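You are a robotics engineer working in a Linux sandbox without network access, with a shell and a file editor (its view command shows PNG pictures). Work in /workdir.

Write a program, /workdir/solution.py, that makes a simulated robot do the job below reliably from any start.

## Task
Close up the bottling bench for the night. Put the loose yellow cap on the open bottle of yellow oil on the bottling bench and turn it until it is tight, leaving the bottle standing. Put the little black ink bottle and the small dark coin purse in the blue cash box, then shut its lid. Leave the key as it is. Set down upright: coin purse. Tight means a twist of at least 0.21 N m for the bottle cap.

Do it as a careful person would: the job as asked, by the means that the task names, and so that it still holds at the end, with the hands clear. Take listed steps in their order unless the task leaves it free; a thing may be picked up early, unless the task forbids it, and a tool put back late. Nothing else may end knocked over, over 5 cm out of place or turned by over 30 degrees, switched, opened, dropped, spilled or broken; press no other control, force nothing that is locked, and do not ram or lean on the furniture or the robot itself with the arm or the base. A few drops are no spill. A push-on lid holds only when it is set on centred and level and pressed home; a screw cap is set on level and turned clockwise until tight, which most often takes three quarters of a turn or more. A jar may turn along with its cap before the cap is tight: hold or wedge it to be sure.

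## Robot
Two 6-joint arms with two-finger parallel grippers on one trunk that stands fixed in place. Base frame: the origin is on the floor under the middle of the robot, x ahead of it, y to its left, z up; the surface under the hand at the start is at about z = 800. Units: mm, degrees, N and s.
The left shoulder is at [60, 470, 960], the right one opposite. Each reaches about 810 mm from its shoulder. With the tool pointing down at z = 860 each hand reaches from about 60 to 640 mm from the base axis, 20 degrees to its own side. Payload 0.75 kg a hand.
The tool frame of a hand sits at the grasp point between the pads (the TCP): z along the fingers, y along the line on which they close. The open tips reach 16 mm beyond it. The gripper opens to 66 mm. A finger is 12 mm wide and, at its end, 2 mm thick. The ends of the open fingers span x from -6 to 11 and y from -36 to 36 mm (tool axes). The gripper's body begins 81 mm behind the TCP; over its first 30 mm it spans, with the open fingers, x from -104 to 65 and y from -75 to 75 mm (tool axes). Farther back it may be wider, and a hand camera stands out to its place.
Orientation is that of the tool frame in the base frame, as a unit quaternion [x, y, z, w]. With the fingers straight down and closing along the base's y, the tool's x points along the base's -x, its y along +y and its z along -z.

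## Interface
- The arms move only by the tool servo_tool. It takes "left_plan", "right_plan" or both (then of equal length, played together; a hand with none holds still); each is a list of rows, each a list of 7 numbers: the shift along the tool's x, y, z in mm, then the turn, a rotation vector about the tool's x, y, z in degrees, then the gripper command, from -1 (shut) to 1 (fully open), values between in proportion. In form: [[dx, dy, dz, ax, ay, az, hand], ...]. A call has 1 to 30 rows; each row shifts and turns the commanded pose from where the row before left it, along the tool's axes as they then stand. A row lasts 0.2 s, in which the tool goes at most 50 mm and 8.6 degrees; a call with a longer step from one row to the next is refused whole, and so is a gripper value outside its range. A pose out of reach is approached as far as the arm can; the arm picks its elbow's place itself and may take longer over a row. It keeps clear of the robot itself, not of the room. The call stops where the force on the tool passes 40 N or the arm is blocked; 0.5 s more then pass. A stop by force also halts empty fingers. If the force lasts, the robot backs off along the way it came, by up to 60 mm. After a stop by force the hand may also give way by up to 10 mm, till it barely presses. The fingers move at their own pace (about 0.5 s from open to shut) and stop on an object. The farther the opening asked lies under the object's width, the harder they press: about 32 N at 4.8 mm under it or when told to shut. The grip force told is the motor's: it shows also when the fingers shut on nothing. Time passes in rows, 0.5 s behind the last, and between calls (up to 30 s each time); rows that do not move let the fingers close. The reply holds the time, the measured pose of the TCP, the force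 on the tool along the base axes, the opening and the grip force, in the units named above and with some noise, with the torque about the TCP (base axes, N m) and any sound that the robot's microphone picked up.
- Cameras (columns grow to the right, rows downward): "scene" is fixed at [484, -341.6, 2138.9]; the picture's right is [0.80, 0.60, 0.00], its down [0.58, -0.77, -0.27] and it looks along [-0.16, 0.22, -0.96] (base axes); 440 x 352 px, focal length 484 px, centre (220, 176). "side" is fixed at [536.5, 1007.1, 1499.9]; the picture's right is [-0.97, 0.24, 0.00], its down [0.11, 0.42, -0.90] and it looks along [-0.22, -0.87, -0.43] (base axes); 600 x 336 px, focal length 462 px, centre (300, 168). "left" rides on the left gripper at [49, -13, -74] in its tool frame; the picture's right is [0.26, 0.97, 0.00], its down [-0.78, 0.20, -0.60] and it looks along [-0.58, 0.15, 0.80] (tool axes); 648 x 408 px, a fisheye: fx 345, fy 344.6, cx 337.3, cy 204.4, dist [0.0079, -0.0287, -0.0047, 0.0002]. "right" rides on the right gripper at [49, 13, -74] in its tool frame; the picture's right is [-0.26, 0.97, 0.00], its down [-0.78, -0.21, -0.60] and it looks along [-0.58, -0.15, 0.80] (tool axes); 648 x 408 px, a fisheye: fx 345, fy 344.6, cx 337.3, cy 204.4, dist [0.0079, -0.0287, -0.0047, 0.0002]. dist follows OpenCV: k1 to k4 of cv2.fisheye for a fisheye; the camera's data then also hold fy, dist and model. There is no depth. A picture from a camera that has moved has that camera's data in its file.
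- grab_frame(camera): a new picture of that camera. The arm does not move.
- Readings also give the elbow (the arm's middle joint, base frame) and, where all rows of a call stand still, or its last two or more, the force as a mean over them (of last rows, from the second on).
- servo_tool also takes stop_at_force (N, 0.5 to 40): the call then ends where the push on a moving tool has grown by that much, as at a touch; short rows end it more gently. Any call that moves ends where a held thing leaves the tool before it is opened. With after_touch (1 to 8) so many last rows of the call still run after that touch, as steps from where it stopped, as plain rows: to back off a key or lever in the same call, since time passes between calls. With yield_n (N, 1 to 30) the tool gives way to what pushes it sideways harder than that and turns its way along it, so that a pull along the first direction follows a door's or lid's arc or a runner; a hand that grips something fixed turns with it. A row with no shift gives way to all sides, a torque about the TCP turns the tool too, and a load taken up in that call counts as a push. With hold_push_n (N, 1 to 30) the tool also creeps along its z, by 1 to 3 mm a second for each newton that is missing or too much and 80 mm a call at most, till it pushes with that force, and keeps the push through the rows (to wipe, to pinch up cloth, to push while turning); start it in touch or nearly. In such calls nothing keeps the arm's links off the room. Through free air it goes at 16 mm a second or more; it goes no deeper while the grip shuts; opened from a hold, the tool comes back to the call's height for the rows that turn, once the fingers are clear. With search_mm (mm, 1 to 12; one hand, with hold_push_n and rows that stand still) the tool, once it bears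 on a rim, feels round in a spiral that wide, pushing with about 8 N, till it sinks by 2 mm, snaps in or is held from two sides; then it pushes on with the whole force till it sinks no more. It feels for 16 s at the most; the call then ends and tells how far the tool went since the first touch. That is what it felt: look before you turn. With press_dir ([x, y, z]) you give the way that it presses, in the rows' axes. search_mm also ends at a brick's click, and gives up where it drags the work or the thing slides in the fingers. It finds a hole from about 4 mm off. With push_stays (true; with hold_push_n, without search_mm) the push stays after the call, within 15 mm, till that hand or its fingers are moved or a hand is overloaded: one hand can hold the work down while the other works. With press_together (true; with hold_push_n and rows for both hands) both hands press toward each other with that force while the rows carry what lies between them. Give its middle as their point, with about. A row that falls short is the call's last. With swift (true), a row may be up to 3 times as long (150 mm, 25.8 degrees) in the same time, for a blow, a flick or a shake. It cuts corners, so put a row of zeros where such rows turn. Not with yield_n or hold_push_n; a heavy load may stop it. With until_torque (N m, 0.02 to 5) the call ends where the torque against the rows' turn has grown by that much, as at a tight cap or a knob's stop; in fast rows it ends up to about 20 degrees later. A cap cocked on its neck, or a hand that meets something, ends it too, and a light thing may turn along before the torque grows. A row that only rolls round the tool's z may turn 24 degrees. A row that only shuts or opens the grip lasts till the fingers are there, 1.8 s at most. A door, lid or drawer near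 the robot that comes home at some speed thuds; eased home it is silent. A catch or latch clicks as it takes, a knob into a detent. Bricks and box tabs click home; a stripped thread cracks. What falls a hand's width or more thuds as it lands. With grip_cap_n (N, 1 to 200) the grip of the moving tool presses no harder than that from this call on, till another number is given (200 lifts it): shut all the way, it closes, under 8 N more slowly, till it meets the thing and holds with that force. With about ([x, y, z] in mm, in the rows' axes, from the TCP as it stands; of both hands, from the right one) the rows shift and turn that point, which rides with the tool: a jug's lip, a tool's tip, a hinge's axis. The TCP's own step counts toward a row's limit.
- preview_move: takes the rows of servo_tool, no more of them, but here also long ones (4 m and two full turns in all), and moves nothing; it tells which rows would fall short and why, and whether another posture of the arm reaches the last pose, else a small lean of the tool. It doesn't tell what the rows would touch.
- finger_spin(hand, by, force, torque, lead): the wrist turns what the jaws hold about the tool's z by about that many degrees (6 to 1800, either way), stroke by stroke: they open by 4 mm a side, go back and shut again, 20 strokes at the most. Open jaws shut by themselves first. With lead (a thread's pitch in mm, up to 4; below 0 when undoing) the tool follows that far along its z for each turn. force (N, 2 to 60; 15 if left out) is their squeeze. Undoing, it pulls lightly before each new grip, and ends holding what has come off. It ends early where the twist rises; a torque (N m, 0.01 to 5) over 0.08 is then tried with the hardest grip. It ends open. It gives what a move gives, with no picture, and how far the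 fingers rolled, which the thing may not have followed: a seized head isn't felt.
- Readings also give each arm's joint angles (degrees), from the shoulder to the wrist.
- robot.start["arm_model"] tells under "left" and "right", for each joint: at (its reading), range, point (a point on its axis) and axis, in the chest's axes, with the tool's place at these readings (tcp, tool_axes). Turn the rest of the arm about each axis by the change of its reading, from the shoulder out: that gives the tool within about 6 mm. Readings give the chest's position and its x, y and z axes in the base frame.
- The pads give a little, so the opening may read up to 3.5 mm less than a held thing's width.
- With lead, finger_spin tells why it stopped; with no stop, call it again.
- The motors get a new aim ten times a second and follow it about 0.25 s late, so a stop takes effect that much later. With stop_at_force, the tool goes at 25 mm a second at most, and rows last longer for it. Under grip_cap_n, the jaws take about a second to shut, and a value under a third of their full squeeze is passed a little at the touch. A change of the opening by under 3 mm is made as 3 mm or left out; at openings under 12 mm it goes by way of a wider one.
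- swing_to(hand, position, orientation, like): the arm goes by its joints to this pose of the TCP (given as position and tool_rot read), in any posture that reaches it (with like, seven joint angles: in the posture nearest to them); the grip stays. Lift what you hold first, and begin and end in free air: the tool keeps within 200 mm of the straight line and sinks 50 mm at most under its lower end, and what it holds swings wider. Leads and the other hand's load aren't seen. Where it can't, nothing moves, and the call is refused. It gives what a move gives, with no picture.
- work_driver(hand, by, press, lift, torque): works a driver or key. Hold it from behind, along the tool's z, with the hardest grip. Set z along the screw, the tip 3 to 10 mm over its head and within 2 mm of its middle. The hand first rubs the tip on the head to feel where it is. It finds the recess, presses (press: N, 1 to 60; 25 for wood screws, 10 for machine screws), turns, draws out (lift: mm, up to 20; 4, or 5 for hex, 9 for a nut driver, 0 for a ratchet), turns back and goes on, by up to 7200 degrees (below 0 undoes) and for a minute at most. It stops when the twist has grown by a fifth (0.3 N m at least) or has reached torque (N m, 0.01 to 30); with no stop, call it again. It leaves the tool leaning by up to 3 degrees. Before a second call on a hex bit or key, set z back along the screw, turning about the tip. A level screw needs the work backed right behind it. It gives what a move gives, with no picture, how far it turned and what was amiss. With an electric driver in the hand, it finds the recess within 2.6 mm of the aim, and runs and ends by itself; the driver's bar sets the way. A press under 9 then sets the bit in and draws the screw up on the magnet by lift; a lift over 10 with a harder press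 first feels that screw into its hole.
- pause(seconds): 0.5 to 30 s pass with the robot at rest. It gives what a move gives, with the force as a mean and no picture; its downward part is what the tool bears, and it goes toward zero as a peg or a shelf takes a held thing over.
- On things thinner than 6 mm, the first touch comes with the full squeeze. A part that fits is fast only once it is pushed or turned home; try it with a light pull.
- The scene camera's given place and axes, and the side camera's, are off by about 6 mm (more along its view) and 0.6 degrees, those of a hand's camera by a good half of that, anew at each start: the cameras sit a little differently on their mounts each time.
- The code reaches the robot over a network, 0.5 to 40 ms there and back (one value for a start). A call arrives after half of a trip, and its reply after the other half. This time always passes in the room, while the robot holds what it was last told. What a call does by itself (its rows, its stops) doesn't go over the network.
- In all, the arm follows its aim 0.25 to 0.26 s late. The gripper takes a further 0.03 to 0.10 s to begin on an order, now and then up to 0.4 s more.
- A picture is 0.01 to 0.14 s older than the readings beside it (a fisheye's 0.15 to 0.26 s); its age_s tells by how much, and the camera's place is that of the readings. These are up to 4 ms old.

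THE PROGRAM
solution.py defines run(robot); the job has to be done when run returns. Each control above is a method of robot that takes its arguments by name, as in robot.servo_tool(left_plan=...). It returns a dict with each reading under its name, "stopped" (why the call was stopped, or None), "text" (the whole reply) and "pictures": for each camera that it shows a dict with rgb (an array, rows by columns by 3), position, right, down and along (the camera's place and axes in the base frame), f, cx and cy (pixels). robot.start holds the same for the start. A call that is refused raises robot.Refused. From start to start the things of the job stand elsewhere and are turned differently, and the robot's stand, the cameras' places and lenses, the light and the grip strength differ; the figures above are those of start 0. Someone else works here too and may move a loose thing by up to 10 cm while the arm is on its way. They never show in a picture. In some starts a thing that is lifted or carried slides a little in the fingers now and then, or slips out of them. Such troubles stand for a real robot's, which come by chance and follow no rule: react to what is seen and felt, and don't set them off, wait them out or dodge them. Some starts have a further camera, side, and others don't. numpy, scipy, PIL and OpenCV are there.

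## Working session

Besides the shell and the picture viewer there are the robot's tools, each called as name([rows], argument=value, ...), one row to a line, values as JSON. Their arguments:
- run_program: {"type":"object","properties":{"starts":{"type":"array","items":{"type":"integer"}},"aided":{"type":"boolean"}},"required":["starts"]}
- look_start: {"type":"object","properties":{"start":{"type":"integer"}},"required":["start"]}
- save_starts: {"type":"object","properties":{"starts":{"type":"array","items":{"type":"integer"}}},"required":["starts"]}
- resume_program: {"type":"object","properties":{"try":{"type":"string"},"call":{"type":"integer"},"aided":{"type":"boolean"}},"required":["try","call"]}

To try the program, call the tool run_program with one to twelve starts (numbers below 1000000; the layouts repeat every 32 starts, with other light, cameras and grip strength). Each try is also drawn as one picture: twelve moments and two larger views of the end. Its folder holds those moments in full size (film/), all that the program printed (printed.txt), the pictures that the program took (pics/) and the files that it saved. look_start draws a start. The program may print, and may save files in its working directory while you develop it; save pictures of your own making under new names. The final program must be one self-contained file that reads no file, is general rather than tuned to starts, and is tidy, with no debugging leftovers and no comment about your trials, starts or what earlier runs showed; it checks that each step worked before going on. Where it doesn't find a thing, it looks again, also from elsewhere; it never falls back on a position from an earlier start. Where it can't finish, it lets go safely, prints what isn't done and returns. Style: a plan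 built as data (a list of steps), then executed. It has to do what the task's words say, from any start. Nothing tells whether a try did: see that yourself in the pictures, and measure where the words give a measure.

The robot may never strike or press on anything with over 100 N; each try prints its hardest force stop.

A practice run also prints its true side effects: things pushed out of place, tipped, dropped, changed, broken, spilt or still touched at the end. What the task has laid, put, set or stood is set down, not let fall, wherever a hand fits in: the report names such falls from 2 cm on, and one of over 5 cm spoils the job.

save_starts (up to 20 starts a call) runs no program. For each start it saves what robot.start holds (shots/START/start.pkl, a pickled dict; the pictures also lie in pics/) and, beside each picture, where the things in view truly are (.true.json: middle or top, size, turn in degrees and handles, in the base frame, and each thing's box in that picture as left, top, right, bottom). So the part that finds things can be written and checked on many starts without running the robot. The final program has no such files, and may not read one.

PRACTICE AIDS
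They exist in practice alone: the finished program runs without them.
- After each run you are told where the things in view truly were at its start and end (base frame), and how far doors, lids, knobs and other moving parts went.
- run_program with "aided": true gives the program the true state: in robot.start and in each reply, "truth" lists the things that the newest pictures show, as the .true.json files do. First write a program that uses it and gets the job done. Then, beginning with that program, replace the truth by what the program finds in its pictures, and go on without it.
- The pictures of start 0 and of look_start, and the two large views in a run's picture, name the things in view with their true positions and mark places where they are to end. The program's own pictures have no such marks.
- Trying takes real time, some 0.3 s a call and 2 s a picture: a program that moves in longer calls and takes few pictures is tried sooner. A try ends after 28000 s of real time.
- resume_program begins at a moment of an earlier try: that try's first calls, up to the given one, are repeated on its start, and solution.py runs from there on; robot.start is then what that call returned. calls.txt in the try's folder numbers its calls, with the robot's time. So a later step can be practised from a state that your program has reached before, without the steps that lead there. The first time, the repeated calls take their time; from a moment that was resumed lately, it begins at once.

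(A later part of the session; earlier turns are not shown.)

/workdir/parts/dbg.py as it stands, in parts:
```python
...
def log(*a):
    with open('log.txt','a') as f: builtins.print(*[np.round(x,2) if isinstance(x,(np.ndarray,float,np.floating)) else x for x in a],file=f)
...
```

```bash
cd /workdir && cat parts/p5_arm.py parts/dbg.py
```

```text
# ---------------------------------------------------------------- arms

PINCH = np.array([2.5, 0.0, 10.0])      # the middle of the pads' ends, in the tool frame
WIDE_OPEN = 66.0
CUBE = lattice(*[[-1, 0, 1]] * 3)
MARGIN = 22.0                           # room kept around the arm in free moves
# Balls (x, y, z, radius) that hold one finger, y counted from its pad, and the rest of the hand.
FINGER_BALLS = np.array([[3, 2, 12, 5.5], [2, 5, 2, 8.5], [-5, 9, -13, 10], [6, 9, -13, 10], [-10, 14, -33, 13],
                         [9, 14, -33, 13], [-10, 19, -58, 19], [10, 19, -58, 19]])
HAND_BALLS = np.array([[x, y, -96, 21] for x in (-14, 14) for y in (-58, -29, 0, 29, 58)]
                      + [[-85, 0, -110, 35], [-50, 0, -122, 25], [47, 0, -88, 28], [0, 0, -128, 38], [0, 0, -165, 33]])
# Balls on the forearm: share of the way from wrist to elbow, inward shift along the wrist's axis, radius.
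FOREARM_BALLS = np.array([[share, 0, 30] for share in np.arange(0, 0.85, 0.08)] + [[0.27, 22, 28], [0.92, 0, 45]])


class Arm:
    """Moves one arm by its joint angles, clear of given solids, and knows what it holds."""

    def __init__(self, robot, side):
        self.robot, self.side, self.reply = robot, side, robot.start
        self.chain = Chain(robot.start, side)
        self.aim, self.opening = self.joints(), WIDE_OPEN
        self.play = np.zeros(6)     # where each joint stands in its band of friction, from -1 to 1
        self.held = None            # the thing in the fingers, posed in the tool's frame
        self.random = np.random.default_rng(0)

    def reading(self, name):
        return np.array(self.reply[f"{self.side}_{name}"], float)

    def read_pose(self):
        return Pose(self.reading("position"), Rotation.from_quat(self.reading("tool_rot")).as_matrix())

    def joints(self):
        return self.chain.inverse(*self.read_pose())[0]

    def tool(self):
        return self.chain.true_tool(self.joints())

    def load(self):
        """The held thing, posed in the room."""
        return self.held.at(self.tool() @ self.held.pose)

    def heading(self, point):
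        return bearing(point - self.chain.shoulder)

    def look(self):
        view = View(self.robot.grab_frame(camera=self.side)["pictures"][self.side])
        view.ride_on(self.chain, self.read_pose(), self.reading("grip_width"))
        return view

    def balls(self, joints, held, opening):
        """Centres and radii of balls that hold the arm and its load at these true joint angles; the hand's come first."""
        position, axes, joint_axes, points = self.chain.forward(joints)
        balls = [HAND_BALLS] + [(FINGER_BALLS + [0, opening / 2, 0, 0]) * [1, side, 1, 1] for side in (-1, 1)]
        if held:
            middle, *_, half, _ = held.bulk()[0]
            centres = held.pose.outward(middle + CUBE * (half - half.min()))
            balls.append(np.column_stack([centres, np.full(len(centres), half.min())]))
        balls = np.vstack(balls)
        centres = np.vstack([position + balls[:, :3] @ axes.T, (points[1] + 2 * points[2]) / 3,
                             points[4] + FOREARM_BALLS[:, :2] @ [points[2] - points[4], -np.sign(points[0, 1]) * joint_axes[4]]])
        return centres + self.chain.error[Chain.BASE], np.r_[balls[:, 3], 45, FOREARM_BALLS[:, 2]]

    def clearance(self, joints, solids, held, opening):
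        """Least distance of the arm and its load from the solids, and of the hand's body from the bench."""
        centres, radii = self.balls(joints, held, opening)
        return min((distances(centres, solids) - radii).min(), (centres[:, 2] - radii)[:len(HAND_BALLS)].min() - BENCH_Z - 10)

    def reach(self, pose):
        """The true joint angles for a pose, and how far it lies within the arm's reach and limits."""
        joints, spare = self.chain.inverse(pose.place - self.chain.error[Chain.BASE], pose.axes)
        motors = joints - self.chain.error[Chain.OFFSET]
        slack = min(*(motors - self.chain.limits[:, 0]), *(self.chain.limits[:, 1] - motors), motors[2] - 20, motors[4] - 12)
        return joints, min(2 * (spare - 4), 14 + spare / 4, 3 * (slack - 3))

    def room(self, pose, solids, held=None, opening=0.0):
        """The lesser of reach and clearance at a pose."""
        joints, spare = self.reach(pose)
        return min(spare, self.clearance(joints, solids, held, opening))

    def span(self, first, last):
        """A measure in mm of the way between two sets of joint angles."""
        marks = [Pose(*self.chain.forward(joints)[:2]).outward([[0, 0, 30], [-110, 0, -110], [0, 0, -200]])
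                 for joints in (first, last)]
        return norm(marks[0] - marks[1]).mean() + 0.5 * abs(first - last).max()

    def route(self, goal, solids):
        """A short, clear way from the present true joint angles to the goal's, with up to two stops between."""
        nodes, opening = [self.reach(self.tool())[0], goal], self.reading("grip_width")
        solids = np.array(solids + [block([200, -900, 0], [1000, 900, BENCH_Z + 15])])

        def tool(joints):
            return Pose(*self.chain.forward(joints)[:2])

        ends = [(tool(node).place, self.clearance(node, solids, self.held, opening)) for node in nodes]

        def is_clear(joints):
            place = tool(joints).place
            needed = min(MARGIN, *(room - 3 + 0.1 * norm(place - end) for end, room in ends))
            return self.clearance(joints, solids, self.held, opening) >= needed

        @functools.lru_cache(None)
        def length(edge):
            return self.span(*(nodes[k] for k in edge)) + 20

        @functools.lru_cache(None)
        def is_open(edge):
            return all(map(is_clear, self.random.permutation(np.linspace(*(nodes[k] for k in edge), int(length(edge) / 8)))))

        for batch in range(10):
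            firsts = [k for k in range(2, len(nodes)) if is_open((0, k))]
            lasts = [k for k in range(2, len(nodes)) if is_open((k, 1))]
            ways = [(0, 1)] + [tuple(dict.fromkeys((0, first, last, 1))) for first in firsts for last in lasts]
            for edges in sorted((list(zip(way, way[1:])) for way in ways), key=lambda edges: sum(map(length, edges))):
                if all(map(is_open, edges)):
                    return [(nodes[first], nodes[last]) for first, last in edges]
            for _ in range(150):
                share, size = np.clip(self.random.uniform(-0.4, 1.4), 0, 1), self.random.uniform(0.1, 1 + 0.15 * batch)
                pose = tool(nodes[0] + share * (goal - nodes[0]))
                outward = towards(self.heading(pose.place) - 90) * self.random.uniform(-10, 60)
                pose = pose.turned(size * (outward + self.random.normal(0, 12, 3)), pose.place)
                joints, spare = self.reach(pose.shifted(size * self.random.normal(150 * UP, 70)))
                if spare > 5 and tool(joints).place[0] > 230 and is_clear(joints):
                    nodes.append(joints)
        raise Failed(f"the {self.side} arm has no clear way")

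    def follow(self, path, retries=2):
        """Send the motors' aim through these joint angles, one a row, and come to rest.

        With the elbow nearly straight, the joints' friction alone can read as the force limit; such a stop is retried.
        """
        path = [*path, path[-1]]
        for first in range(0, len(path), 30):
            aims, joints = [self.aim] + path[first:first + 30], self.joints()
            poses = [Pose(*self.chain.forward(aim)[:2]) for aim in aims]
            steps = [before.inverse() @ after for before, after in zip(poses, poses[1:])]
            rows = [np.r_[step.place, rotvec(step.axes), 2 * self.opening / WIDE_OPEN - 1].tolist() for step in steps]
            try:
                self.reply, self.aim = self.robot.servo_tool(**{f"{self.side}_plan": rows}), aims[-1]
            except self.robot.Refused as refusal:
                raise Failed(str(refusal)) from refusal
            moved = self.joints() - joints
            sag, friction = self.chain.softness(joints)
            strain = (aims[-1] - aims[0] - moved) / friction
            self.play = np.clip(self.play + strain + 2 * (moved - np.clip(moved, -0.25, 0.25)), -1, 1)
            if self.reply["stopped"]:
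                self.aim, self.play = self.joints(), -sag / friction
                if not retries or self.aim[2] > 55 or "force" not in self.reply["stopped"]:
                    raise Failed(self.reply["stopped"])
                rest = path[norm(path[:-1] - self.aim).argmin():-1]
                return self.follow([*np.linspace(self.aim, rest[0], 5)[1:-1], *rest], retries - 1)
            if self.held and self.reading("grip_width") < 0.4 * self.held.width:
                lost, self.held = self.held, None
                raise Failed(f"the {lost.name} has left the fingers")

    def sweep(self, goal, pace=1.0):
        """Go straight to these joint angles, starting and ending softly."""
        way = np.linspace(self.joints(), goal, 9)
        poses = [Pose(*self.chain.forward(joints)[:2]) for joints in way]
        rows = 8 * max(max(norm(after.place - before.place) / 46, norm(rotvec(before.axes.T @ after.axes)) / 8)
                       for before, after in zip(poses, poses[1:])) / pace
        times = np.linspace(0, 1, int(rows) + 5)[1:-1]
        speeds = np.minimum(np.minimum(times, 1 - times) * (len(times) + 1) / 3, 1)
        sense = np.tanh((goal - way[0]) / 0.3)
        first, last = (joints + sag + sense * friction for joints in way[::8] for sag, friction in [self.chain.softness(joints)])
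        self.follow([(self.aim + first) / 2, *(first + np.outer(np.cumsum(speeds) / speeds.sum(), last - first))])

    def step(self, goal):
        """Shift each motor's aim by what its joint lacks to these angles, and by most of its play if it turns back."""
        lack = np.clip(goal - self.joints(), -8, 8)
        slack = (np.sign(lack) - self.play) * self.chain.softness(goal)[1] * np.clip(abs(lack) - 0.1, 0, 0.8)
        self.ease_to(self.aim + slack + lack, self.aim + slack)

    def ease_to(self, aim, first=None):
        """Bring the motors' aim a short way, through a first one if given."""
        first = self.aim if first is None else first
        self.follow(np.linspace(first, aim, 3 + int(abs(aim - first) @ [1, 1, 0.7, 0.5, 0.5, 0.5] / 4))[1:])

    def move_to(self, pose, solids):
        """Go to a pose around the solids: in sweeps where there is room, else in small steps."""
        goal, spare = self.reach(pose)
        if spare < 0:
            raise Failed(f"the {self.side} arm does not reach {np.round(pose.place)}")
        opening = self.reading("grip_width")
        for first, last in self.route(goal, solids):
            way = np.linspace(first, last, int(self.span(first, last) / 8) + 2)[1:]
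            for tight, run in itertools.groupby(way, lambda joints: self.clearance(joints, solids, self.held, opening) < 16):
                motors = [joints - self.chain.offsets(joints) for joints in run]
                for angles in motors if tight else []:
                    self.step(angles)
                if not tight:
                    self.sweep(motors[-1], 0.6 if self.held else 1.0)

    def nudge(self, pose):
        """One step toward a pose; gives what the tool then lacks to it."""
        self.step(self.chain.motor_angles(*pose))
        return pose.place - self.tool().place

    def settle(self, pose, within):
        """Work against the joints' friction till the tool is this near a pose."""
        gap = pose.place - self.tool().place
        for _ in range(12):
            if norm(gap * [1, 1, 0.5]) > within:
                gap = self.nudge(pose)
        if norm(gap) > within + 4:
            raise Failed(f"the {self.side} hand stays {norm(gap):.0f} mm off its aim")

    def glide(self, goal, step=7.0):
        """Go along a line in steps, each of which makes up for what the last one lacked."""
        start = self.tool()
        count = int(max(norm(goal.place - start.place) / step, norm(rotvec(start.axes.T @ goal.axes)) / 4)) + 1
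        for share in np.linspace(0, 1, count + 1)[1:]:
            if norm(self.nudge(start.toward(goal, share))) > step + 9:
                raise Failed(f"something holds the {self.side} hand back")

    def lower(self, pose, depth):
        """Go down through a pose till the tool is borne or this far below it; gives its height over the pose."""
        free_aim = self.aim
        for height in np.arange(self.tool().place[2] - pose.place[2] - 1.5, -depth - 1, -1.5):
            before = self.tool().place[2]
            lack = -self.nudge(pose.shifted(UP * height))[2]
            sinks, force = self.tool().place[2] < before - 0.6, self.reading("ft_force")[2]
            if lack > (5.5 if height < 3 else 8) or force > (22 if sinks else 15):
                break
            if sinks and force < 15:
                free_aim = self.aim
        height = self.tool().place[2] - pose.place[2]
        self.ease_to(free_aim)
        return height

    def push(self, force, gain):
        """The change of aim that goes this share of the way to pressing straight down with a force."""
        axes, points = self.chain.forward(self.joints())[2:]
        torques = np.cross(axes, points[4] - points) @ (self.reading("ft_force") - UP * force) / 1000
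        return gain * torques * [1 / 2.5, 1 / 2.3, 1 / 3.2, 0, 0, 0]

    def grip(self, opening):
        self.opening = min(opening, WIDE_OPEN)
        self.follow([self.aim])




# ================= development logging
import pickle, time, sys, traceback, builtins, os
np.set_printoptions(suppress=True,linewidth=200)
def log(*a):
    with open('log.txt','a') as f: builtins.print(*[np.round(x,2) if isinstance(x,(np.ndarray,float,np.floating)) else x for x in a],file=f)
def print(*a): builtins.print(*a); log('##',*a)
JL=[]; PICS=[]; TRUTH={}; NCALL=[0]; JOB=[None]
def _note(r):
    out=[]
    for t in r.get('truth') or []:
        if t['name'] in('oil bottle','bottle cap','ink bottle','coin purse','cash box','cash box lid','cash box key') and 'centre' in t and not(t['name']=='bottle cap' and t['centre'][1]>300):
            v=[t['now']] if 'now' in t else [int(x) for x in t['centre']+[t['yaw'],t['tilt']]]
            if TRUTH.get(t['name'])!=v: TRUTH[t['name']]=v; out.append(t['name'].replace('bottle','').replace('cash box ','').strip()+str(v).replace(',',''))
    return ' '.join(out)
def _wrap(cls,name,after):
    f=getattr(cls,name) if cls else globals()[name]
    @functools.wraps(f)
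    def g(*a,**k):
        r=None
        try: r=f(*a,**k); return r
        finally: after(r,*a)
    setattr(cls,name,g) if cls else globals().__setitem__(name,g)
def _where(): return '/'.join([f.name for f in traceback.extract_stack() if f.filename==_where.__code__.co_filename and f.name not in('g','_where','_follow','_look','_fit','run','step','nudge','ease_to','<lambda>','<genexpr>','<module>','main')][-2:])
def _follow(r,a,path,*_):
    JL.append((a.side,_where(),a.aim.copy(),a.joints(),a.held and a.held.name,a.reading('ft_force'),a.reading('ft_torque'))); p=a.tool(); ex=[l for l in a.reply['text'].split('\n') if not l.startswith(('left_','right_','clock','chest','right joints','left joints','stops so far'))]
    lag=a.read_pose().place-a.chain.forward(a.aim)[0]
    log(NCALL[0],a.side[0],_where(),np.round(p.place,1),'lag',np.int32(np.round(lag)),'J6',round(a.joints()[5]),'F',np.int32(np.round(a.reading('ft_force'))),'Tz',a.reading('ft_torque')[2],'w',a.reading('grip_width'),_note(a.reply),*ex)
_wrap(Arm,'follow',_follow)
def _pack(v): return v if isinstance(v,dict) else {k:(np.uint8(x) if k=='rgb' else x) for k,x in v.__dict__.items() if k not in('red','blue','bright','cold','texture','covered')}
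def _look(v,*a):
    if v is not None:
        v.n=len(PICS); v.tag=_where(); PICS.append(v)
        for k,w in enumerate(PICS[:-1]):
            if not isinstance(w,dict) and JOB[0] and JOB[0].map and w not in JOB[0].map.views: PICS[k]=_pack(w)
_wrap(Arm,'look',_look); _wrap(Job,'scene',_look)
FITS=[]
def _fit(r,views,thing,*a):
    if r and len(views)==1 and 'search' not in [f.name for f in traceback.extract_stack()]:
        t=r[0]; FITS.append((views[0].n,t.name,t.parts(),r[1])); log('  fit',views[0].n,_where(),t.name,np.round(t.pose.place,1),'d',np.round(t.middle()-thing.middle(),1),'yaw',round(bearing(t.pose.axes[:,0])),'tilt',round(tilt(t.pose.axes),1),'state',round(t.state,1),'sup',r[1])
_wrap(None,'fit_outline',_fit)
_wrap(None,'refine',lambda r,*a:r and 'search' not in [f.name for f in traceback.extract_stack()] and log('  refine',r[0].name,r[0].pose.place,r[0].state,r[1]))
_wrap(None,'search',lambda r,*a:r and log('  search',r[0].name,r[0].pose.place,round(bearing(r[0].pose.axes[:,0])),round(tilt(r[0].pose.axes)),r[0].state,r[1]))
_wrap(None,'find_neck',lambda r,v,g:r and log('  neck',v.n,r[0],'d',r[0]-g,r[1],'cam',v.place-r[0]))
_wrap(None,'optimise',lambda r,rate,b,f,*a:log('  opt',f[11:],r,*([] if r is None else [np.round(rate(r)[0])])))
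_wrap(BenchMap,'calibrate',lambda r,m,V:log('  cal',r,m.agreement(m.links),V[0].chain.error))
_wrap(Job,'__init__',lambda r,j,robot:(JOB.__setitem__(0,j),log(_note(robot.start))))
_wrap(Job,'measure_load',lambda r,j,a:a.held and log('  held',a.held.middle(),a.held.pose.axes[:,2]*57.3))
class _Pk(pickle.Pickler):
    def persistent_id(self,o):
        if isinstance(o,type) and globals().get(o.__name__) is o and o.__module__==__name__: return o.__name__
        if isinstance(o,_Counted): return 'robot'
class _Un(pickle.Unpickler):
    def persistent_load(self,n): return ROBOT[0] if n=='robot' else globals()[n]
def _vget(v): return {k:(cv2.imencode('.png',np.uint8(np.round(x*127+127)))[1] if k in('texture','covered') else x) for k,x in v.__dict__.items() if k not in('rgb','red','blue','bright','cold','free')} if SAVING else v.__dict__
View.__getstate__=_vget; SAVING=[]; ROBOT=[None]
def save_state(j):
    SAVING.append(1); _Pk(open(f'state{NCALL[0]}.pkl','wb')).dump(j); SAVING.clear(); log('  saved',NCALL[0])
def load_state(run,n):
    j=_Un(open(f'/workdir/runs/{run}/state{n}.pkl','rb')).load(); NCALL[0]=n; JOB[0]=j
    for v in j.map.views: v.texture,v.covered=[np.float32(x) if x.dtype!=np.uint8 else np.float32(cv2.imdecode(x,0))/127-1 for x in(v.texture,v.covered)]
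    return j
class _Counted:
    def __init__(s,r): s._r=r; s.start=r.start; s.Refused=r.Refused
    def __getattr__(s,n):
        def f(**k): NCALL[0]+=1; return getattr(s._r,n)(**k)
        return f
def _stepped(name):
    f=getattr(Job,name)
    def g(j,*a):
        if j.map: save_state(j)
        log('STEP',name,*[x.name for x in a],_note(j.robot.start) if not TRUTH else ''); return f(j,*a)
    return g
_new={}
for _s in PLAN: _new[_s.name]=_s._replace(action=_stepped(_s.action.__name__),needs=[_new[n.name] for n in _s.needs])
PLAN=list(_new.values())
_run=run
def run(robot):
    t0=time.process_time(); robot=ROBOT[0]=_Counted(robot)
    try: _run(robot)
    except Exception: log(traceback.format_exc()); raise
    finally:
        log('cpu',time.process_time()-t0)
        pickle.dump(dict(views=[{k:(tuple(x) if k=='mount' and x else x) for k,x in _pack(v).items() if k!='chain'} for v in PICS],fits=FITS,joints=JL,start={k:v for k,v in robot.start.items() if k!='pictures'}),open('data.pkl','wb'))
def aim_at(run,call,side):
    L=[int(l.split()[0]) for l in open(f'/workdir/runs/{run}/log.txt') if l.split()[1:2] in(['l'],['r'])]; J=pickle.load(open(f'/workdir/runs/{run}/data.pkl','rb'))['joints']
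    return [j[2] for n,j in zip(L,J) if n<=call and j[0]==side][-1]
```

```bash
cd /workdir && cat parts/p0_head.py parts/p1_kin.py; cat sl.sh lg.sh t26.py; python3 t26.py 025
```

```text
"""Close up the bottling bench: cap the oil bottle, stow the ink and the purse, shut the cash box.

Units are mm, degrees, N and N m, in the robot's base frame. The arms' readings are a few mm and
degrees off, so each arm first calibrates itself on the bench's wood grain. Things are then found by
fitting their outlines, moves are checked against a model of the bench, and every step is verified.
"""
import contextlib
import copy
import functools
import itertools
from collections import namedtuple

import cv2
import numpy as np
from scipy.optimize import differential_evolution
from scipy.spatial.transform import Rotation

BENCH_Z = 800.0
UP = np.array([0.0, 0.0, 1.0])


class Failed(Exception):
    """A step did not work; the message says what was seen or felt."""


# ---------------------------------------------------------------- geometry

def rot(vector):
    """Rotation matrix of a rotation vector."""
    return cv2.Rodrigues(np.radians(np.asarray(vector, float)))[0]


def rotvec(matrix):
    return Rotation.from_matrix(matrix).as_rotvec(degrees=True)


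def norm(vectors):
    return np.linalg.norm(vectors, axis=-1)


def wrap(angle, period=360.0):
    return (angle + period / 2) % period - period / 2


def bearing(vector):
    return np.degrees(np.arctan2(vector[1], vector[0]))


def towards(angle):
    """Level unit vector with this bearing."""
    return np.array([np.cos(np.radians(angle)), np.sin(np.radians(angle)), 0.0])


def tilt(matrix):
    """Angle between a frame's z and the vertical."""
    return np.degrees(np.arccos(np.clip(matrix[2, 2], -1, 1)))


def lattice(xs, ys, zs):
    return np.stack(np.meshgrid(xs, ys, zs, indexing="ij"), -1).reshape(-1, 3).astype(float)


def blur(image, sigma):
    return cv2.GaussianBlur(image, (0, 0), sigma)


class Pose(namedtuple("Pose", "place axes")):
    """A frame: its origin, and its axes as columns."""

    def __matmul__(self, inner):
        return Pose(self.outward(inner.place), self.axes @ inner.axes)

    def inverse(self):
        return Pose(-self.place @ self.axes, self.axes.T)

    def outward(self, points):
        return self.place + np.asarray(points, float) @ self.axes.T

    def inward(self, points):
        return (points - self.place) @ self.axes

    def shifted(self, by):
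        return Pose(self.place + by, self.axes)

    def turned(self, vector, pivot):
        return Pose(pivot + rot(vector) @ (self.place - pivot), rot(vector) @ self.axes)

    def toward(self, other, share):
        return Pose(self.place + share * (other.place - self.place),
                    self.axes @ rot(share * rotvec(self.axes.T @ other.axes)))


def standing(x, y, z=BENCH_Z, yaw=0.0):
    return Pose(np.array([x, y, z], float), rot(UP * yaw))


def hand_pose(point, yaw, lean=0.0, anchor=(0, 0, 0)):
    """The tool with its anchor at this point, fingers down, camera facing yaw; lean tips the fingers that way."""
    axes = rot(UP * yaw) @ np.diag([-1.0, 1.0, -1.0]) @ rot([0, -lean, 0])
    return Pose(point - axes @ np.array(anchor, float), axes)


# ---------------------------------------------------------------- kinematics

class Chain:
    """One arm's kinematics, and the errors that part its readings from the truth."""

    JOINTS = [0, 1, 3, 4, 5, 6]
    # Errors: six joint offsets, sag of shoulder and elbow, shift of the base, shift and turn of the camera.
    OFFSET, SAG, BASE, MOUNT = slice(0, 6), slice(6, 8), slice(8, 11), slice(11, 17)
    SPREAD = np.array([1.5, 1.0, 1.5, 4.0, 3.0, 3.0, 0.5, 0.7, 3.0, 3.0, 3.0, 3.0, 3.0, 3.0, 0.4, 0.4, 0.4])

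    def __init__(self, start, side):
        model = start["arm_model"][side]
        chest, axes = np.array(start["chest position"]), np.array(start["chest axes"])
        self.limits = np.array(model["range"])[self.JOINTS]
        self.points = chest + np.array(model["point"])[self.JOINTS] @ axes
        self.axes = np.array(model["axis"])[self.JOINTS] @ axes
        self.tcp = chest + np.array(model["tcp"]) @ axes
        self.tool = rot(rotvec((np.array(model["tool_axes"]) @ axes).T))
        self.tcp, self.tool, self.axes, self.points = self.forward(-np.array(model["at"])[self.JOINTS])
        self.shoulder = self.points[1]
        upper, fore = self.points[2] - self.points[1], self.points[4] - self.points[2]
        self.lengths = norm(upper), norm(fore), norm(self.tcp - self.points[4])
        self.pitches = np.arctan2(upper[0], upper[2]), np.arctan2(fore[0], fore[2])
        self.signs = np.sign(self.axes[range(6), [2, 1, 1, 2, 1, 2]])
        self.error = np.zeros(len(self.SPREAD))

    def forward(self, joints):
        """Tool position and axes, and each joint's axis and point."""
        turn, shift, axes, points = np.eye(3), np.zeros(3), [], []
        for axis, point, angle in zip(self.axes, self.points, joints):
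            axes.append(turn @ axis)
            points.append(turn @ point + shift)
            step = rot(axes[-1] * angle)
            turn, shift = step @ turn, step @ (shift - points[-1]) + points[-1]
        return turn @ self.tcp + shift, turn @ self.tool, np.array(axes), np.array(points)

    def inverse(self, position, axes):
        """Elbow-up joint angles, and the reach left over (negative if out of reach)."""
        upper, fore, hand = self.lengths
        wrist = position - hand * axes[:, 2] - self.shoulder
        spare = upper + fore - norm(wrist)
        span = np.clip(norm(wrist), 50.0, upper + fore - 0.01)
        heading, pitch = np.arctan2(wrist[1], wrist[0]), np.arctan2(norm(wrist[:2]), wrist[2])
        rise = pitch - np.arccos((upper ** 2 + span ** 2 - fore ** 2) / (2 * upper * span))
        fall = pitch + np.arccos((fore ** 2 + span ** 2 - upper ** 2) / (2 * fore * span))
        forearm = rot([0, 0, np.degrees(heading)]) @ rot([0, np.degrees(fall - self.pitches[1]), 0])
        rest = forearm.T @ axes @ self.tool.T
        joints = [heading, rise - self.pitches[0], fall - self.pitches[1] - rise + self.pitches[0],
                  np.arctan2(rest[1, 2], rest[0, 2]), np.arccos(np.clip(rest[2, 2], -1, 1)),
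                  np.arctan2(rest[2, 1], -rest[2, 0])]
        return np.degrees(joints) * self.signs, spare

    def loads(self, joints):
        """Measures of the arm's own weight about the shoulder and the elbow."""
        points = self.forward(joints)[3]
        out = norm(points[:, :2] - self.shoulder[:2]) / 1000
        out[2] *= np.sign((points[2] - self.shoulder)[:2] @ (points[4] - self.shoulder)[:2])
        weights = np.array([1.0, 1.0, 1.0, 1.5])
        return np.array([weights @ out[2:], weights @ (out[2:] - out[2])])

    def softness(self, joints):
        """How far each motor's aim has to lead its joint to bear the arm's weight, and to overcome its friction."""
        load = self.loads(joints)[0]
        return np.array([0, 0.64 * (1 - load), -0.1, 0, 0, 0]), np.array([0.15, 0.65 + 0.26 * load, 0.3, 0.05, 0.17, 0.12])

    def offsets(self, joints):
        offsets = self.error[self.OFFSET].copy()
        offsets[1:3] += self.error[self.SAG] * self.loads(joints)
        return offsets

    def true_tool(self, joints):
        """Where the tool is when the motors read these angles."""
        position, axes = self.forward(joints + self.offsets(joints))[:2]
        return Pose(position + self.error[self.BASE], axes)

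    def motor_angles(self, position, axes):
        """What the motors read when the tool truly is at this pose."""
        joints = self.inverse(position - self.error[self.BASE], axes)[0]
        return joints - self.offsets(joints)

    def camera(self, view):
        """Modelled place and axes of the hand's camera, and their derivative by the errors."""
        position, tool, axes, points = self.forward(view.joints + self.offsets(view.joints))
        mount = self.error[self.MOUNT]
        place = position + tool @ (view.mount[0] + mount[:3])
        by_joint = np.vstack([np.radians(np.cross(axes, place - points)).T, axes.T])
        slope = np.hstack([by_joint, by_joint[:, 1:3] * self.loads(view.joints), np.eye(6, 3),
                           np.kron(np.eye(2), tool)])
        return place + self.error[self.BASE], tool @ rot(mount[3:]) @ view.mount[1], slope


#!/bin/sh
# short log
for d in /workdir/runs/$1*; do echo "== $(basename $d)"; grep -E "${2:-^##|heard|Error|stopped|cal False}" $d/log.txt | cut -c1-${3:-170}; done
#!/bin/sh
# calls a..b of a run
awk -v a=$2 -v b=$3 '/^[0-9]+ [lr] /{n=$1} n>=a && n<=b' /workdir/runs/$1/log.txt | grep -vE "${4:-^zzz}" | sed -E 's/ Tz [-0-9.]+//; s/J6 [-0-9]* //; s/^([0-9]+ [lr]) [a-z_]+\//\1 /; s/  +/ /g; s/\[ /[/g' | cut -c1-170
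import re,glob,sys
import numpy as np
for d in sorted(glob.glob('runs/'+sys.argv[1]+'*')):
    L=open(d+'/log.txt').read().split('\n'); neck=None; out=[]; last=''; oil=cap=''
    for l in L:
        m=re.search(r'neck \d+ \[(.*?)\] d \[(.*?)\]',l)
        if m: neck=np.array(m[1].split(),float); out.append('neck d '+m[2])
        m=re.search(r'oil\[(.*?)\]',l); oil=m[1] if m else oil
        m=re.search(r'cap\[(.*?)\]',l); cap=m[1] if m else cap
        m=re.search(r'fit \d+ measure_load.* bottle cap \[(.*?)\].*tilt (\S+)',l)
        if m and 'lower' in last: out.append(f"   {np.round(np.array(m[1].split(),float)-neck,1)} tilt {m[2]} oil {oil} cap {cap}")
        last=l
    print(d,*out,sep='\n')
runs/025_start37
neck d  1.8 -0.2  0. 
runs/025_start48
neck d 0.9 2.2 0. 
runs/025_start61
neck d 0.1 0.7 0. 
neck d  1.6 -1.1  0. 
neck d  1.6 -1.5  0. 
neck d 0.6 0.8 0. 
runs/025_start7
neck d 0.1 1.4 0. 
neck d 0.5 1.4 0. 
```

```bash
cd /workdir && ./sl.sh 025 'STEP|##' 150
```

```text
== 025_start37
STEP survey 
STEP fetch_bottle 
STEP seat_cap 
STEP tighten_cap 
STEP return_bottle 
## Trying to put the bottle back: something holds the right hand back.
STEP return_bottle 
## The bench is closed up.
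== 025_start48
STEP survey 
STEP fetch_bottle 
STEP seat_cap 
## Trying to set the cap on: something holds the right hand back.
STEP fetch_bottle 
STEP seat_cap 
STEP tighten_cap 
STEP return_bottle 
## The bench is closed up.
== 025_start61
STEP survey 
STEP fetch_bottle 
STEP seat_cap 
## Trying to set the cap on: stopped in row 3 (right hand): the force on the tool passed its limit at 40 N (the readings are from after the stop); the
STEP fetch_bottle 
STEP seat_cap 
STEP tighten_cap 
## Trying to tighten the cap: the cap is not seen where it was set.
STEP seat_cap 
## Trying to tighten the cap: something holds the right hand back.
STEP seat_cap 
## Trying to tighten the cap: stopped in row 3 (right hand): the force on the tool passed its limit at 40 N (the readings are from after the stop); th
STEP seat_cap 
## Trying to tighten the cap: stopped in row 3 (right hand): the force on the tool passed its limit at 41 N (the readings are from after the stop); th
## Trying to draw the hands back: no room to put the bottle cap down.
## Trying to draw the hands back: no room to put the bottle cap down.
## Trying to draw the hands back: no room to put the bottle cap down.
## Trying to draw the hands back: no room to put the bottle cap down.
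STEP return_bottle 
## Trying to put the bottle back: the bottle cap is not to be seen.
STEP return_bottle 
## Trying to put the bottle back: the bottle cap is not to be seen.
STEP return_bottle 
## Trying to put the bottle back: the bottle cap is not to be seen.
STEP return_bottle 
## Trying to put the bottle back: the bottle cap is not to be seen.
## Trying to draw the hands back: the bottle cap is not to be seen.
## Trying to draw the hands back: the bottle cap is not to be seen.
## Trying to draw the hands back: the bottle cap is not to be seen.
## Trying to draw the hands back: the bottle cap is not to be seen.
## Not done: tighten the cap; put the bottle back.
== 025_start7
STEP survey 
STEP fetch_bottle 
STEP seat_cap 
## Trying to set the cap on: stopped in row 9 (right hand): the force on the tool passed its limit at 40 N (the readings are from after the stop); the
STEP fetch_bottle 
STEP seat_cap 
STEP tighten_cap 
STEP return_bottle 
## The bench is closed up.
```

```bash
cd /workdir && for s in 37 48; do echo == $s; awk '/  neck/{f=1} f{print} /STEP tighten|##/{if(f)exit}' runs/025_start$s/log.txt | sed -E 's/ Tz [-0-9.]+//; s/J6 [-0-9]* //; s/^([0-9]+ [lr]) [a-z_]+\//\1 /; s/  +/ /g; s/\[ /[/g' | cut -c1-150; done
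```

```text
== 37
 neck 27 [532.09 -323.77 1020. ] d [1.8 -0.2 0. ] 7.85 cam [-0.02 1.79 142.88]
 fit 28 carry/measure_load bottle cap [508.3 -309.4 1069.5] d [-0.3 -0.2 -0.3] yaw 1 tilt 1.5 state 0.0 sup 0.97
 fit 28 carry/measure_load bottle cap [508.3 -309.4 1069.5] d [-0.3 -0.2 -0.3] yaw 1 tilt 1.5 state 0.0 sup 0.97
 held [3.17 0.25 10.37] [10.37 0.03 -56.35]
 opt put the bottle cap down [-22.76] [42. 30.]
142 r sweep [520.4 -321.2 1079.8] lag [4 5 -14] F [15 6 6] w 29.9 cap[524 -327 1072 -111 19]
 fit 29 carry/measure_load bottle cap [530. -322.4 1064.2] d [0.2 -0. -0.5] yaw -24 tilt 18.7 state 0.0 sup 0.96
 fit 29 carry/measure_load bottle cap [530. -322.4 1064.2] d [0.2 -0. -0.5] yaw -24 tilt 18.7 state 0.0 sup 0.96
 held [3.12 0.31 10.93] [10.65 -0.18 -56.3 ]
144 r glide [519.9 -321.4 1076.1] lag [4 5 -14] F [18 8 8] w 29.9 cap[524 -327 1069 -111 20]
145 r glide [520.2 -322.6 1075. ] lag [3 4 -10] F [8 3 2] w 29.9 cap[524 -329 1068 -111 20]
146 r glide [520.3 -322.5 1070.2] lag [4 4 -8] F [13 7 7] w 29.9 cap[525 -328 1063 -111 20]
147 r glide [519.5 -323.7 1062.3] lag [4 3 -11] F [15 7 7] w 29.9 cap[524 -330 1055 -111 20]
148 r glide [519.8 -323. 1058.2] lag [5 3 -14] F [17 9 6] w 29.9 cap[524 -329 1051 -111 20]
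149 r glide [519.2 -323.1 1057.2] lag [5 3 -14] F [17 7 6] w 29.9 cap[523 -329 1050 -111 20]
150 r glide [518. -324.1 1053.6] lag [5 3 -14] F [19 6 7] w 29.9 cap[522 -330 1046 -111 21]
151 r glide [518.1 -323.6 1051.4] lag [4 4 -13] F [17 6 6] w 29.9 cap[523 -330 1044 -111 21]
152 r glide [518. -323.3 1048.3] lag [4 4 -12] F [16 7 5] w 29.9 cap[523 -329 1041 -111 21]
153 r glide [517.1 -324.4 1044. ] lag [2 3 -9] F [13 5 7] w 29.9 cap[522 -330 1037 -111 21]
154 r glide [518.3 -325. 1043.9] lag [2 2 -4] F [7 3 6] w 29.9 cap[523 -331 1036 -111 21]
155 r settle [518.7 -324.6 1042.9] lag [2 1 -1] F [3 1 6] w 29.9 
156 r glide [519.3 -324.4 1040. ] lag [-2 0 -5] F [-15 -6 -6] w 29.9 cap[524 -330 1033 -111 21]
157 r glide [526.8 -321.5 1040.9] lag [0 0 -5] F [-16 -7 -7] w 29.9 oil[531 -327 912 163 1] cap[531 -328 1034 -111 21]
158 r settle [525.4 -322.1 1040. ] lag [2 1 -8] F [1 -2 -1] w 29.9 oil[530 -328 912 163 1] cap[530 -328 1033 -111 20]
159 r glide [525.7 -319.9 1041.7] lag [0 2 -4] F [-16 -7 -8] w 29.9 oil[530 -327 912 163 1] cap[529 -326 1034 -111 16]
160 r glide [527. -320.9 1039.6] lag [0 2 -4] F [-14 -5 -6] w 29.9 oil[530 -328 912 163 1] cap[530 -327 1032 -112 12]
161 r glide [529.3 -320.6 1038.9] lag [1 2 -4] F [-19 -7 -8] w 29.9 oil[531 -328 912 163 1] cap[532 -327 1031 -112 8]
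162 r glide [527.4 -321.3 1038.3] lag [-1 2 -4] F [-20 -7 -9] w 29.9 oil[529 -328 912 163 0] cap[529 -328 1030 -113 4]
163 r glide [530.4 -319.9 1039.3] lag [0 2 -4] F [-20 -7 -9] w 29.9 oil[530 -328 912 163 1] cap[532 -327 1030 -112 0]
164 r lower [529.1 -320.7 1033.7] lag [4 3 -16] F [23 9 8] w 29.7 oil[531 -327 912 162 0] cap[531 -327 1025 -111 0]
165 r lower [527.2 -321.5 1037.8] lag [4 3 -16] F [24 8 8] w 29.7 oil[531 -328 912 162 0] cap[529 -328 1029 -112 0]
166 r lower [528.2 -321.3 1036.6] lag [4 2 -13] F [20 8 8] w 29.7 cap[530 -328 1028 -112 1]
167 r lower [528.3 -322.1 1034.9] lag [4 1 -11] F [12 3 3] w 29.7 oil[529 -328 912 161 0] cap[530 -329 1026 -112 1]
168 r lower [527.3 -321.6 1032.7] lag [3 1 -10] F [15 5 7] w 29.7 oil[530 -329 912 161 1] cap[529 -328 1024 -111 1]
169 r lower [528.6 -321.5 1032.6] lag [4 0 -7] F [18 7 14] w 29.7 oil[530 -329 912 162 0] cap[530 -328 1024 -111 1]
170 r lower [528.1 -322. 1032.5] lag [4 -1 -3] F [19 5 15] w 29.7 cap[530 -329 1024 -111 1]
171 r lower [527.7 -322.4 1032.8] lag [3 -2 7] F [-3 -3 7] w 29.7 cap[529 -329 1024 -110 1]
172 r lower [526.7 -323.1 1032.7] lag [3 -1 -10] F [-9 -4 -6] w 29.7 oil[530 -330 912 162 1] cap[528 -330 1024 -110 1]
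 fit 30 seat_cap/measure_load bottle cap [531.1 -325.8 1015.5] d [0. 0.1 0.4] yaw -23 tilt 0.2 state 0.0 sup 0.92
 fit 30 seat_cap/measure_load bottle cap [531.2 -325.7 1015.5] d [0.1 0.1 0.4] yaw -23 tilt 0.3 state 0.0 sup 0.91
 held [3.2 0.21 10.51] [10.98 -0.38 -56.24]
174 r grip [526.6 -323. 1032.6] lag [2 -1 -10] F [-2 -1 -2] w 44.7 oil[531 -329 912 163 0] cap[531 -329 1024 -110 0]
175 r glide [525.8 -322.9 1036.6] lag [2 -1 -11] F [-12 -6 -8] w 44.7 
176 r glide [525.9 -322.1 1043.9] lag [1 0 -7] F [-17 -7 -10] w 44.7 
177 r glide [526.1 -321.8 1048.3] lag [0 1 -4] F [-21 -8 -11] w 44.7 
178 r glide [526.6 -321.5 1049.5] lag [0 3 -4] F [-22 -7 -11] w 44.7 
179 r glide [526.4 -322. 1054.2] lag [0 3 -4] F [-22 -8 -12] w 44.7 
180 r glide [527. -323.1 1058.9] lag [0 3 -5] F [-21 -8 -11] w 44.7 
181 r glide [526.4 -323.8 1065.8] lag [0 3 -4] F [-12 -6 -4] w 44.7 
182 r glide [527.9 -323.7 1068.3] lag [1 2 -4] F [-22 -8 -12] w 44.7 
183 r glide [526.9 -323.7 1070.4] lag [1 1 -7] F [-19 -8 -13] w 44.7 
184 r glide [526.2 -322.2 1076.5] lag [1 2 -7] F [-19 -6 -11] w 44.7 
 saved 184
STEP tighten_cap 
== 48
 neck 36 [408.95 -270.09 1020. ] d [0.9 2.2 0. ] 7.09 cam [-1.16 -3.6 143.62]
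 fit 37 carry/measure_load bottle cap [433.6 -290. 1061.5] d [0.2 -0.3 0.9] yaw 61 tilt 15.1 state 0.0 sup 1.0
 fit 37 carry/measure_load bottle cap [433.6 -290. 1061.5] d [0.2 -0.3 0.9] yaw 61 tilt 15.1 state 0.0 sup 1.0
 held [2.24 -0.25 11.44] [26.43 0.07 -50.84]
 opt put the bottle cap down [-120.31] [71. 60.]
113 r sweep [394. -274.5 1082.3] lag [2 0 -5] F [11 10 5] w 29.9 cap[396 -278 1075 147 22]
 fit 38 carry/measure_load bottle cap [406.9 -273.1 1069.6] d [0.4 -0.4 0.6] yaw -119 tilt 24.9 state 0.0 sup 1.0
 fit 38 carry/measure_load bottle cap [406.9 -273.1 1069.6] d [0.4 -0.4 0.6] yaw -119 tilt 25.0 state 0.0 sup 1.0
 held [3.02 -0.03 11.26] [21.04 -0.01 -53.3 ]
115 r glide [393. -274.7 1079.4] lag [1 0 -2] F [6 7 4] w 29.9 cap[395 -278 1072 148 21]
116 r glide [393.1 -275. 1077.6] lag [-1 -1 4] F [-4 0 3] w 29.9 cap[395 -278 1070 148 21]
117 r glide [393.5 -273.9 1071.4] lag [-2 -1 6] F [-1 1 4] w 29.9 cap[395 -277 1063 148 20]
118 r glide [394.2 -274.3 1065.3] lag [-1 -1 4] F [-2 -1 0] w 29.9 cap[396 -277 1057 148 19]
119 r glide [394.4 -274.4 1064.9] lag [-1 -1 6] F [-1 1 4] w 29.9 cap[396 -278 1057 148 19]
120 r glide [393.9 -274. 1058.6] lag [-1 -1 5] F [-3 -2 3] w 29.9 cap[395 -277 1050 149 18]
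121 r glide [394.3 -274.5 1056.7] lag [0 -1 6] F [-1 0 7] w 29.9 cap[396 -277 1048 149 18]
122 r glide [394.1 -273.4 1051.1] lag [0 0 5] F [-3 0 4] w 29.9 cap[395 -277 1042 149 17]
123 r glide [394. -274. 1047.3] lag [0 -1 6] F [0 0 7] w 29.9 cap[395 -277 1039 149 17]
124 r glide [393.7 -273.3 1043.2] lag [-1 0 5] F [0 2 6] w 29.9 cap[395 -276 1035 149 17]
125 r glide [394.1 -274.8 1039.1] lag [0 -1 5] F [-1 0 6] w 29.9 cap[395 -278 1031 149 17]
126 r glide [396.2 -274. 1038. ] lag [-2 -3 2] F [-10 -7 -1] w 29.9 cap[397 -277 1029 149 17]
127 r glide [398.6 -271.3 1037.9] lag [-3 -3 0] F [-10 -9 -5] w 29.9 cap[400 -274 1029 149 17]
128 r glide [399.4 -270.4 1037.4] lag [-3 -1 1] F [-10 -8 -6] w 29.9 cap[400 -274 1029 149 13]
129 r glide [401.4 -270. 1038. ] lag [-2 -1 1] F [-10 -8 -6] w 29.9 cap[402 -274 1028 149 9]
130 r glide [402. -270. 1038.2] lag [-2 -1 1] F [-9 -6 -4] w 29.9 cap[402 -274 1028 150 6]
131 r glide [402.4 -269.7 1037.2] lag [-2 -2 1] F [-11 -8 -6] w 29.9 cap[402 -274 1027 149 2]
132 r glide [404.5 -267.5 1038.2] lag [-2 -1 1] F [-12 -7 -7] w 29.9 oil[402 -273 912 49 1] cap[404 -272 1028 149 4]
133 r lower [403. -268.6 1034.8] lag [1 1 -3] F [10 8 6] w 29.9 oil[401 -274 912 49 0] cap[402 -273 1025 149 4]
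134 r lower [402.2 -269.5 1034.3] lag [2 1 -6] F [12 10 6] w 29.9 oil[399 -274 912 49 1] cap[401 -274 1024 149 1]
135 r lower [402.2 -269.6 1034.2] lag [2 1 -5] F [11 10 5] w 29.9 oil[399 -274 912 48 1] cap[402 -274 1024 149 1]
136 r lower [401.9 -269.7 1034.1] lag [1 0 -3] F [11 9 6] w 29.9 cap[401 -274 1024 149 1]
137 r lower [402. -269.8 1034.2] lag [1 0 2] F [6 5 8] w 29.9 
138 r lower [403.5 -269.7 1034.2] lag [2 -1 10] F [7 7 18] w 29.9 oil[400 -274 913 47 1] cap[402 -274 1024 149 1]
139 r lower [399.5 -270.8 1035.6] lag [-2 -1 -2] F [-9 -7 -6] w 29.9 oil[395 -275 913 47 2] cap[399 -276 1025 148 2]
 fit 39 seat_cap/measure_load bottle cap [405.5 -271.7 1018.1] d [-0.3 -0.1 -0.7] yaw -120 tilt 4.7 state 0.0 sup 1.0
 fit 39 seat_cap/measure_load bottle cap [405.5 -271.7 1018.1] d [-0.3 -0.1 -0.7] yaw -120 tilt 4.8 state 0.0 sup 1.0
 held [2.55 0.11 11.79] [24.94 0.02 -51.59]
141 r grip [399.9 -271. 1036. ] lag [-2 -1 -2] F [-7 -7 -6] w 45.0 oil[391 -275 912 47 0] cap[391 -275 1024 149 0]
142 r glide [400.1 -271.1 1039.8] lag [-1 -1 -3] F [-6 -7 -8] w 45.0 
143 r glide [399.9 -271.4 1043.5] lag [-1 -1 -7] F [-3 -2 -9] w 45.0 
144 r glide [400.1 -269.6 1050.8] lag [0 0 -8] F [-1 0 -8] w 45.0 
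145 r glide [399.7 -270.7 1054. ] lag [0 1 -10] F [4 4 -3] w 45.0 
146 r glide [399.8 -271.7 1059.9] lag [0 0 -11] F [1 1 -8] w 45.0 
147 r glide [400.6 -271.8 1066.5] lag [1 0 -10] F [1 -1 -8] w 45.0 
148 r glide [400.2 -271.6 1071.3] lag [2 -1 -9] F [0 -2 -9] w 45.0 
149 r glide [398.7 -270.5 1073.5] lag [1 0 -11] F [2 0 -8] w 45.0 
150 r glide [399.6 -269.6 1082. ] lag [1 1 -10] F [-1 1 -9] w 45.0 
 saved 150
STEP tighten_cap 
```

```bash
cd /workdir && cat > bf.sh <<'EOF'
#!/bin/sh
# lines before each mishap: run, n lines, which mishaps
grep -B$2 -m${3:-9} '^## Trying' /workdir/runs/$1/log.txt | sed -E 's/ Tz [-0-9.]+//; s/J6 [-0-9]* //; s/^([0-9]+ [lr]) [a-z_]+\//\1 /; s/  +/ /g; s/\[ /[/g; s/\(the readings.*//' | cut -c1-160
EOF
chmod +x bf.sh; ./bf.sh 025_start48 10;  ./bf.sh 025_start37 10; ./bf.sh 025_start61 16 1
```

```text
57 r settle [431.2 -352.3 817.6] lag [0 13 13] F [-6 5 21] w 44.8 
58 r settle [431.3 -352.3 817.7] lag [0 14 14] F [-3 6 23] w 44.8 
59 r settle [431.3 -352.3 817.7] lag [0 16 15] F [-7 7 23] w 45.0 
60 r settle [431.3 -352.3 817.7] lag [-1 17 16] F [-8 8 25] w 45.0 
61 r settle [431.3 -352.3 817.7] lag [-1 19 18] F [-9 9 26] w 45.0 
62 r settle [431.6 -352.5 817.7] lag [-1 20 19] F [-15 9 29] w 45.3 
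63 r settle [431.6 -352.5 817.7] lag [-1 22 20] F [-13 9 31] w 45.3 
64 r grip [432.5 -354.6 817.6] lag [0 20 20] F [-13 8 30] w 30.1 cap[421 -350 808 -90 0]
65 r glide [432.6 -355.1 817.5] lag [-4 19 4] F [0 12 9] w 29.9 cap[421 -351 808 -90 0]
66 r glide [432.3 -368.5 817.5] lag [-4 5 -9] F [2 2 -6] w 29.9 cap[421 -365 808 -91 2]
## Trying to set the cap on: something holds the right hand back.
 opt take the oil bottle [156.82 -22.8 0. 210. 18.53] [21. 26. 44. 38.]
291 r grip [532.5 -329.6 1061.5] lag [-2 0 5] F [-28 -7 -14] w 42.5 
292 r sweep [526.5 -322. 1067.1] lag [3 1 -7] F [10 2 -1] w 42.5 
293 r glide [525.8 -322.3 1061.7] lag [3 0 -6] F [19 8 7] w 42.5 
294 r glide [526.6 -321.5 1055.9] lag [3 1 -5] F [19 7 7] w 42.5 
295 r glide [526.1 -322.6 1046.2] lag [2 1 -8] F [20 7 6] w 42.5 
296 r glide [525.7 -321.4 1043.3] lag [2 2 -6] F [16 8 8] w 42.5 
297 r glide [527.3 -322.3 1043. ] lag [2 2 3] F [15 6 12] w 42.5 oil[530 -334 912 143 1] cap[531 -334 1020 -121 1]
298 r glide [526.9 -322.7 1042.9] lag [2 2 18] F [11 5 19] w 42.5 oil[530 -334 912 143 0] cap[530 -334 1020 -121 1]
299 r glide [528.3 -323.1 1042.5] lag [5 2 39] F [14 6 36] w 42.5 oil[530 -334 912 143 1] cap[531 -335 1020 -120 1]
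## Trying to put the bottle back: something holds the right hand back.
188 r settle [508.1 -266.4 1037.6] lag [1 1 -19] F [9 4 -3] w 29.6 cap[508 -258 1029 77 19]
189 r settle [509. -266.7 1040.7] lag [1 1 -19] F [8 2 -2] w 29.6 oil[510 -256 912 -28 1] cap[509 -258 1032 77 20]
190 r glide [511.3 -266.8 1046. ] lag [-2 -1 -4] F [-14 -3 -6] w 29.6 cap[511 -259 1037 77 21]
191 r glide [516.3 -264. 1046. ] lag [-1 -1 3] F [-14 -4 0] w 29.6 oil[512 -255 913 -28 2] cap[516 -256 1038 77 21]
192 r settle [516.4 -263.9 1045.9] lag [0 -1 8] F [0 -3 11] w 29.6 cap[516 -255 1037 77 21]
193 r settle [515.4 -264.3 1045.6] lag [0 -1 13] F [-10 -3 8] w 29.6 oil[511 -255 912 -28 1] cap[515 -256 1037 77 20]
194 r settle [515.4 -264. 1045.4] lag [1 -1 18] F [-10 -5 12] w 29.6 cap[515 -255 1037 77 21]
195 r settle [515.2 -264.1 1045.2] lag [1 -1 23] F [-10 -5 15] w 29.6 
196 r settle [515.2 -264.2 1044.9] lag [1 -1 27] F [-13 -6 16] w 29.6 cap[515 -256 1036 77 20]
197 r settle [515.5 -263.9 1045. ] lag [2 -1 31] F [-2 -2 27] w 29.6 cap[515 -256 1037 77 21]
198 r settle [515.5 -263.6 1044.7] lag [2 0 35] F [-5 -4 27] w 29.6 oil[511 -255 912 -28 2] cap[515 -255 1036 77 21]
199 r settle [515.4 -263.2 1044.7] lag [2 1 40] F [0 0 31] w 29.6 oil[511 -254 912 -28 2]
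200 r settle [515. -263.5 1044.6] lag [3 2 43] F [4 0 38] w 29.6 oil[511 -255 912 -28 1] cap[514 -255 1036 77 20]
201 r settle [514.1 -264.2 1044.2] lag [2 2 47] F [-8 -6 35] w 29.6 oil[510 -255 912 -28 1] cap[513 -256 1036 77 20]
202 r settle [515.3 -264.3 1044.5] lag [2 2 51] F [-5 -2 38] w 29.6 oil[511 -255 912 -28 1] cap[515 -256 1036 77 20]
203 r settle [515.6 -263.5 1045.6] lag [0 0 0] F [6 2 7] w 29.6 oil[512 -255 912 -28 2] cap[515 -255 1037 77 21] stopped in row 3 (right hand): the force on the
## Trying to set the cap on: stopped in row 3 (right hand): the force on the tool passed its limit at 40 N 
```

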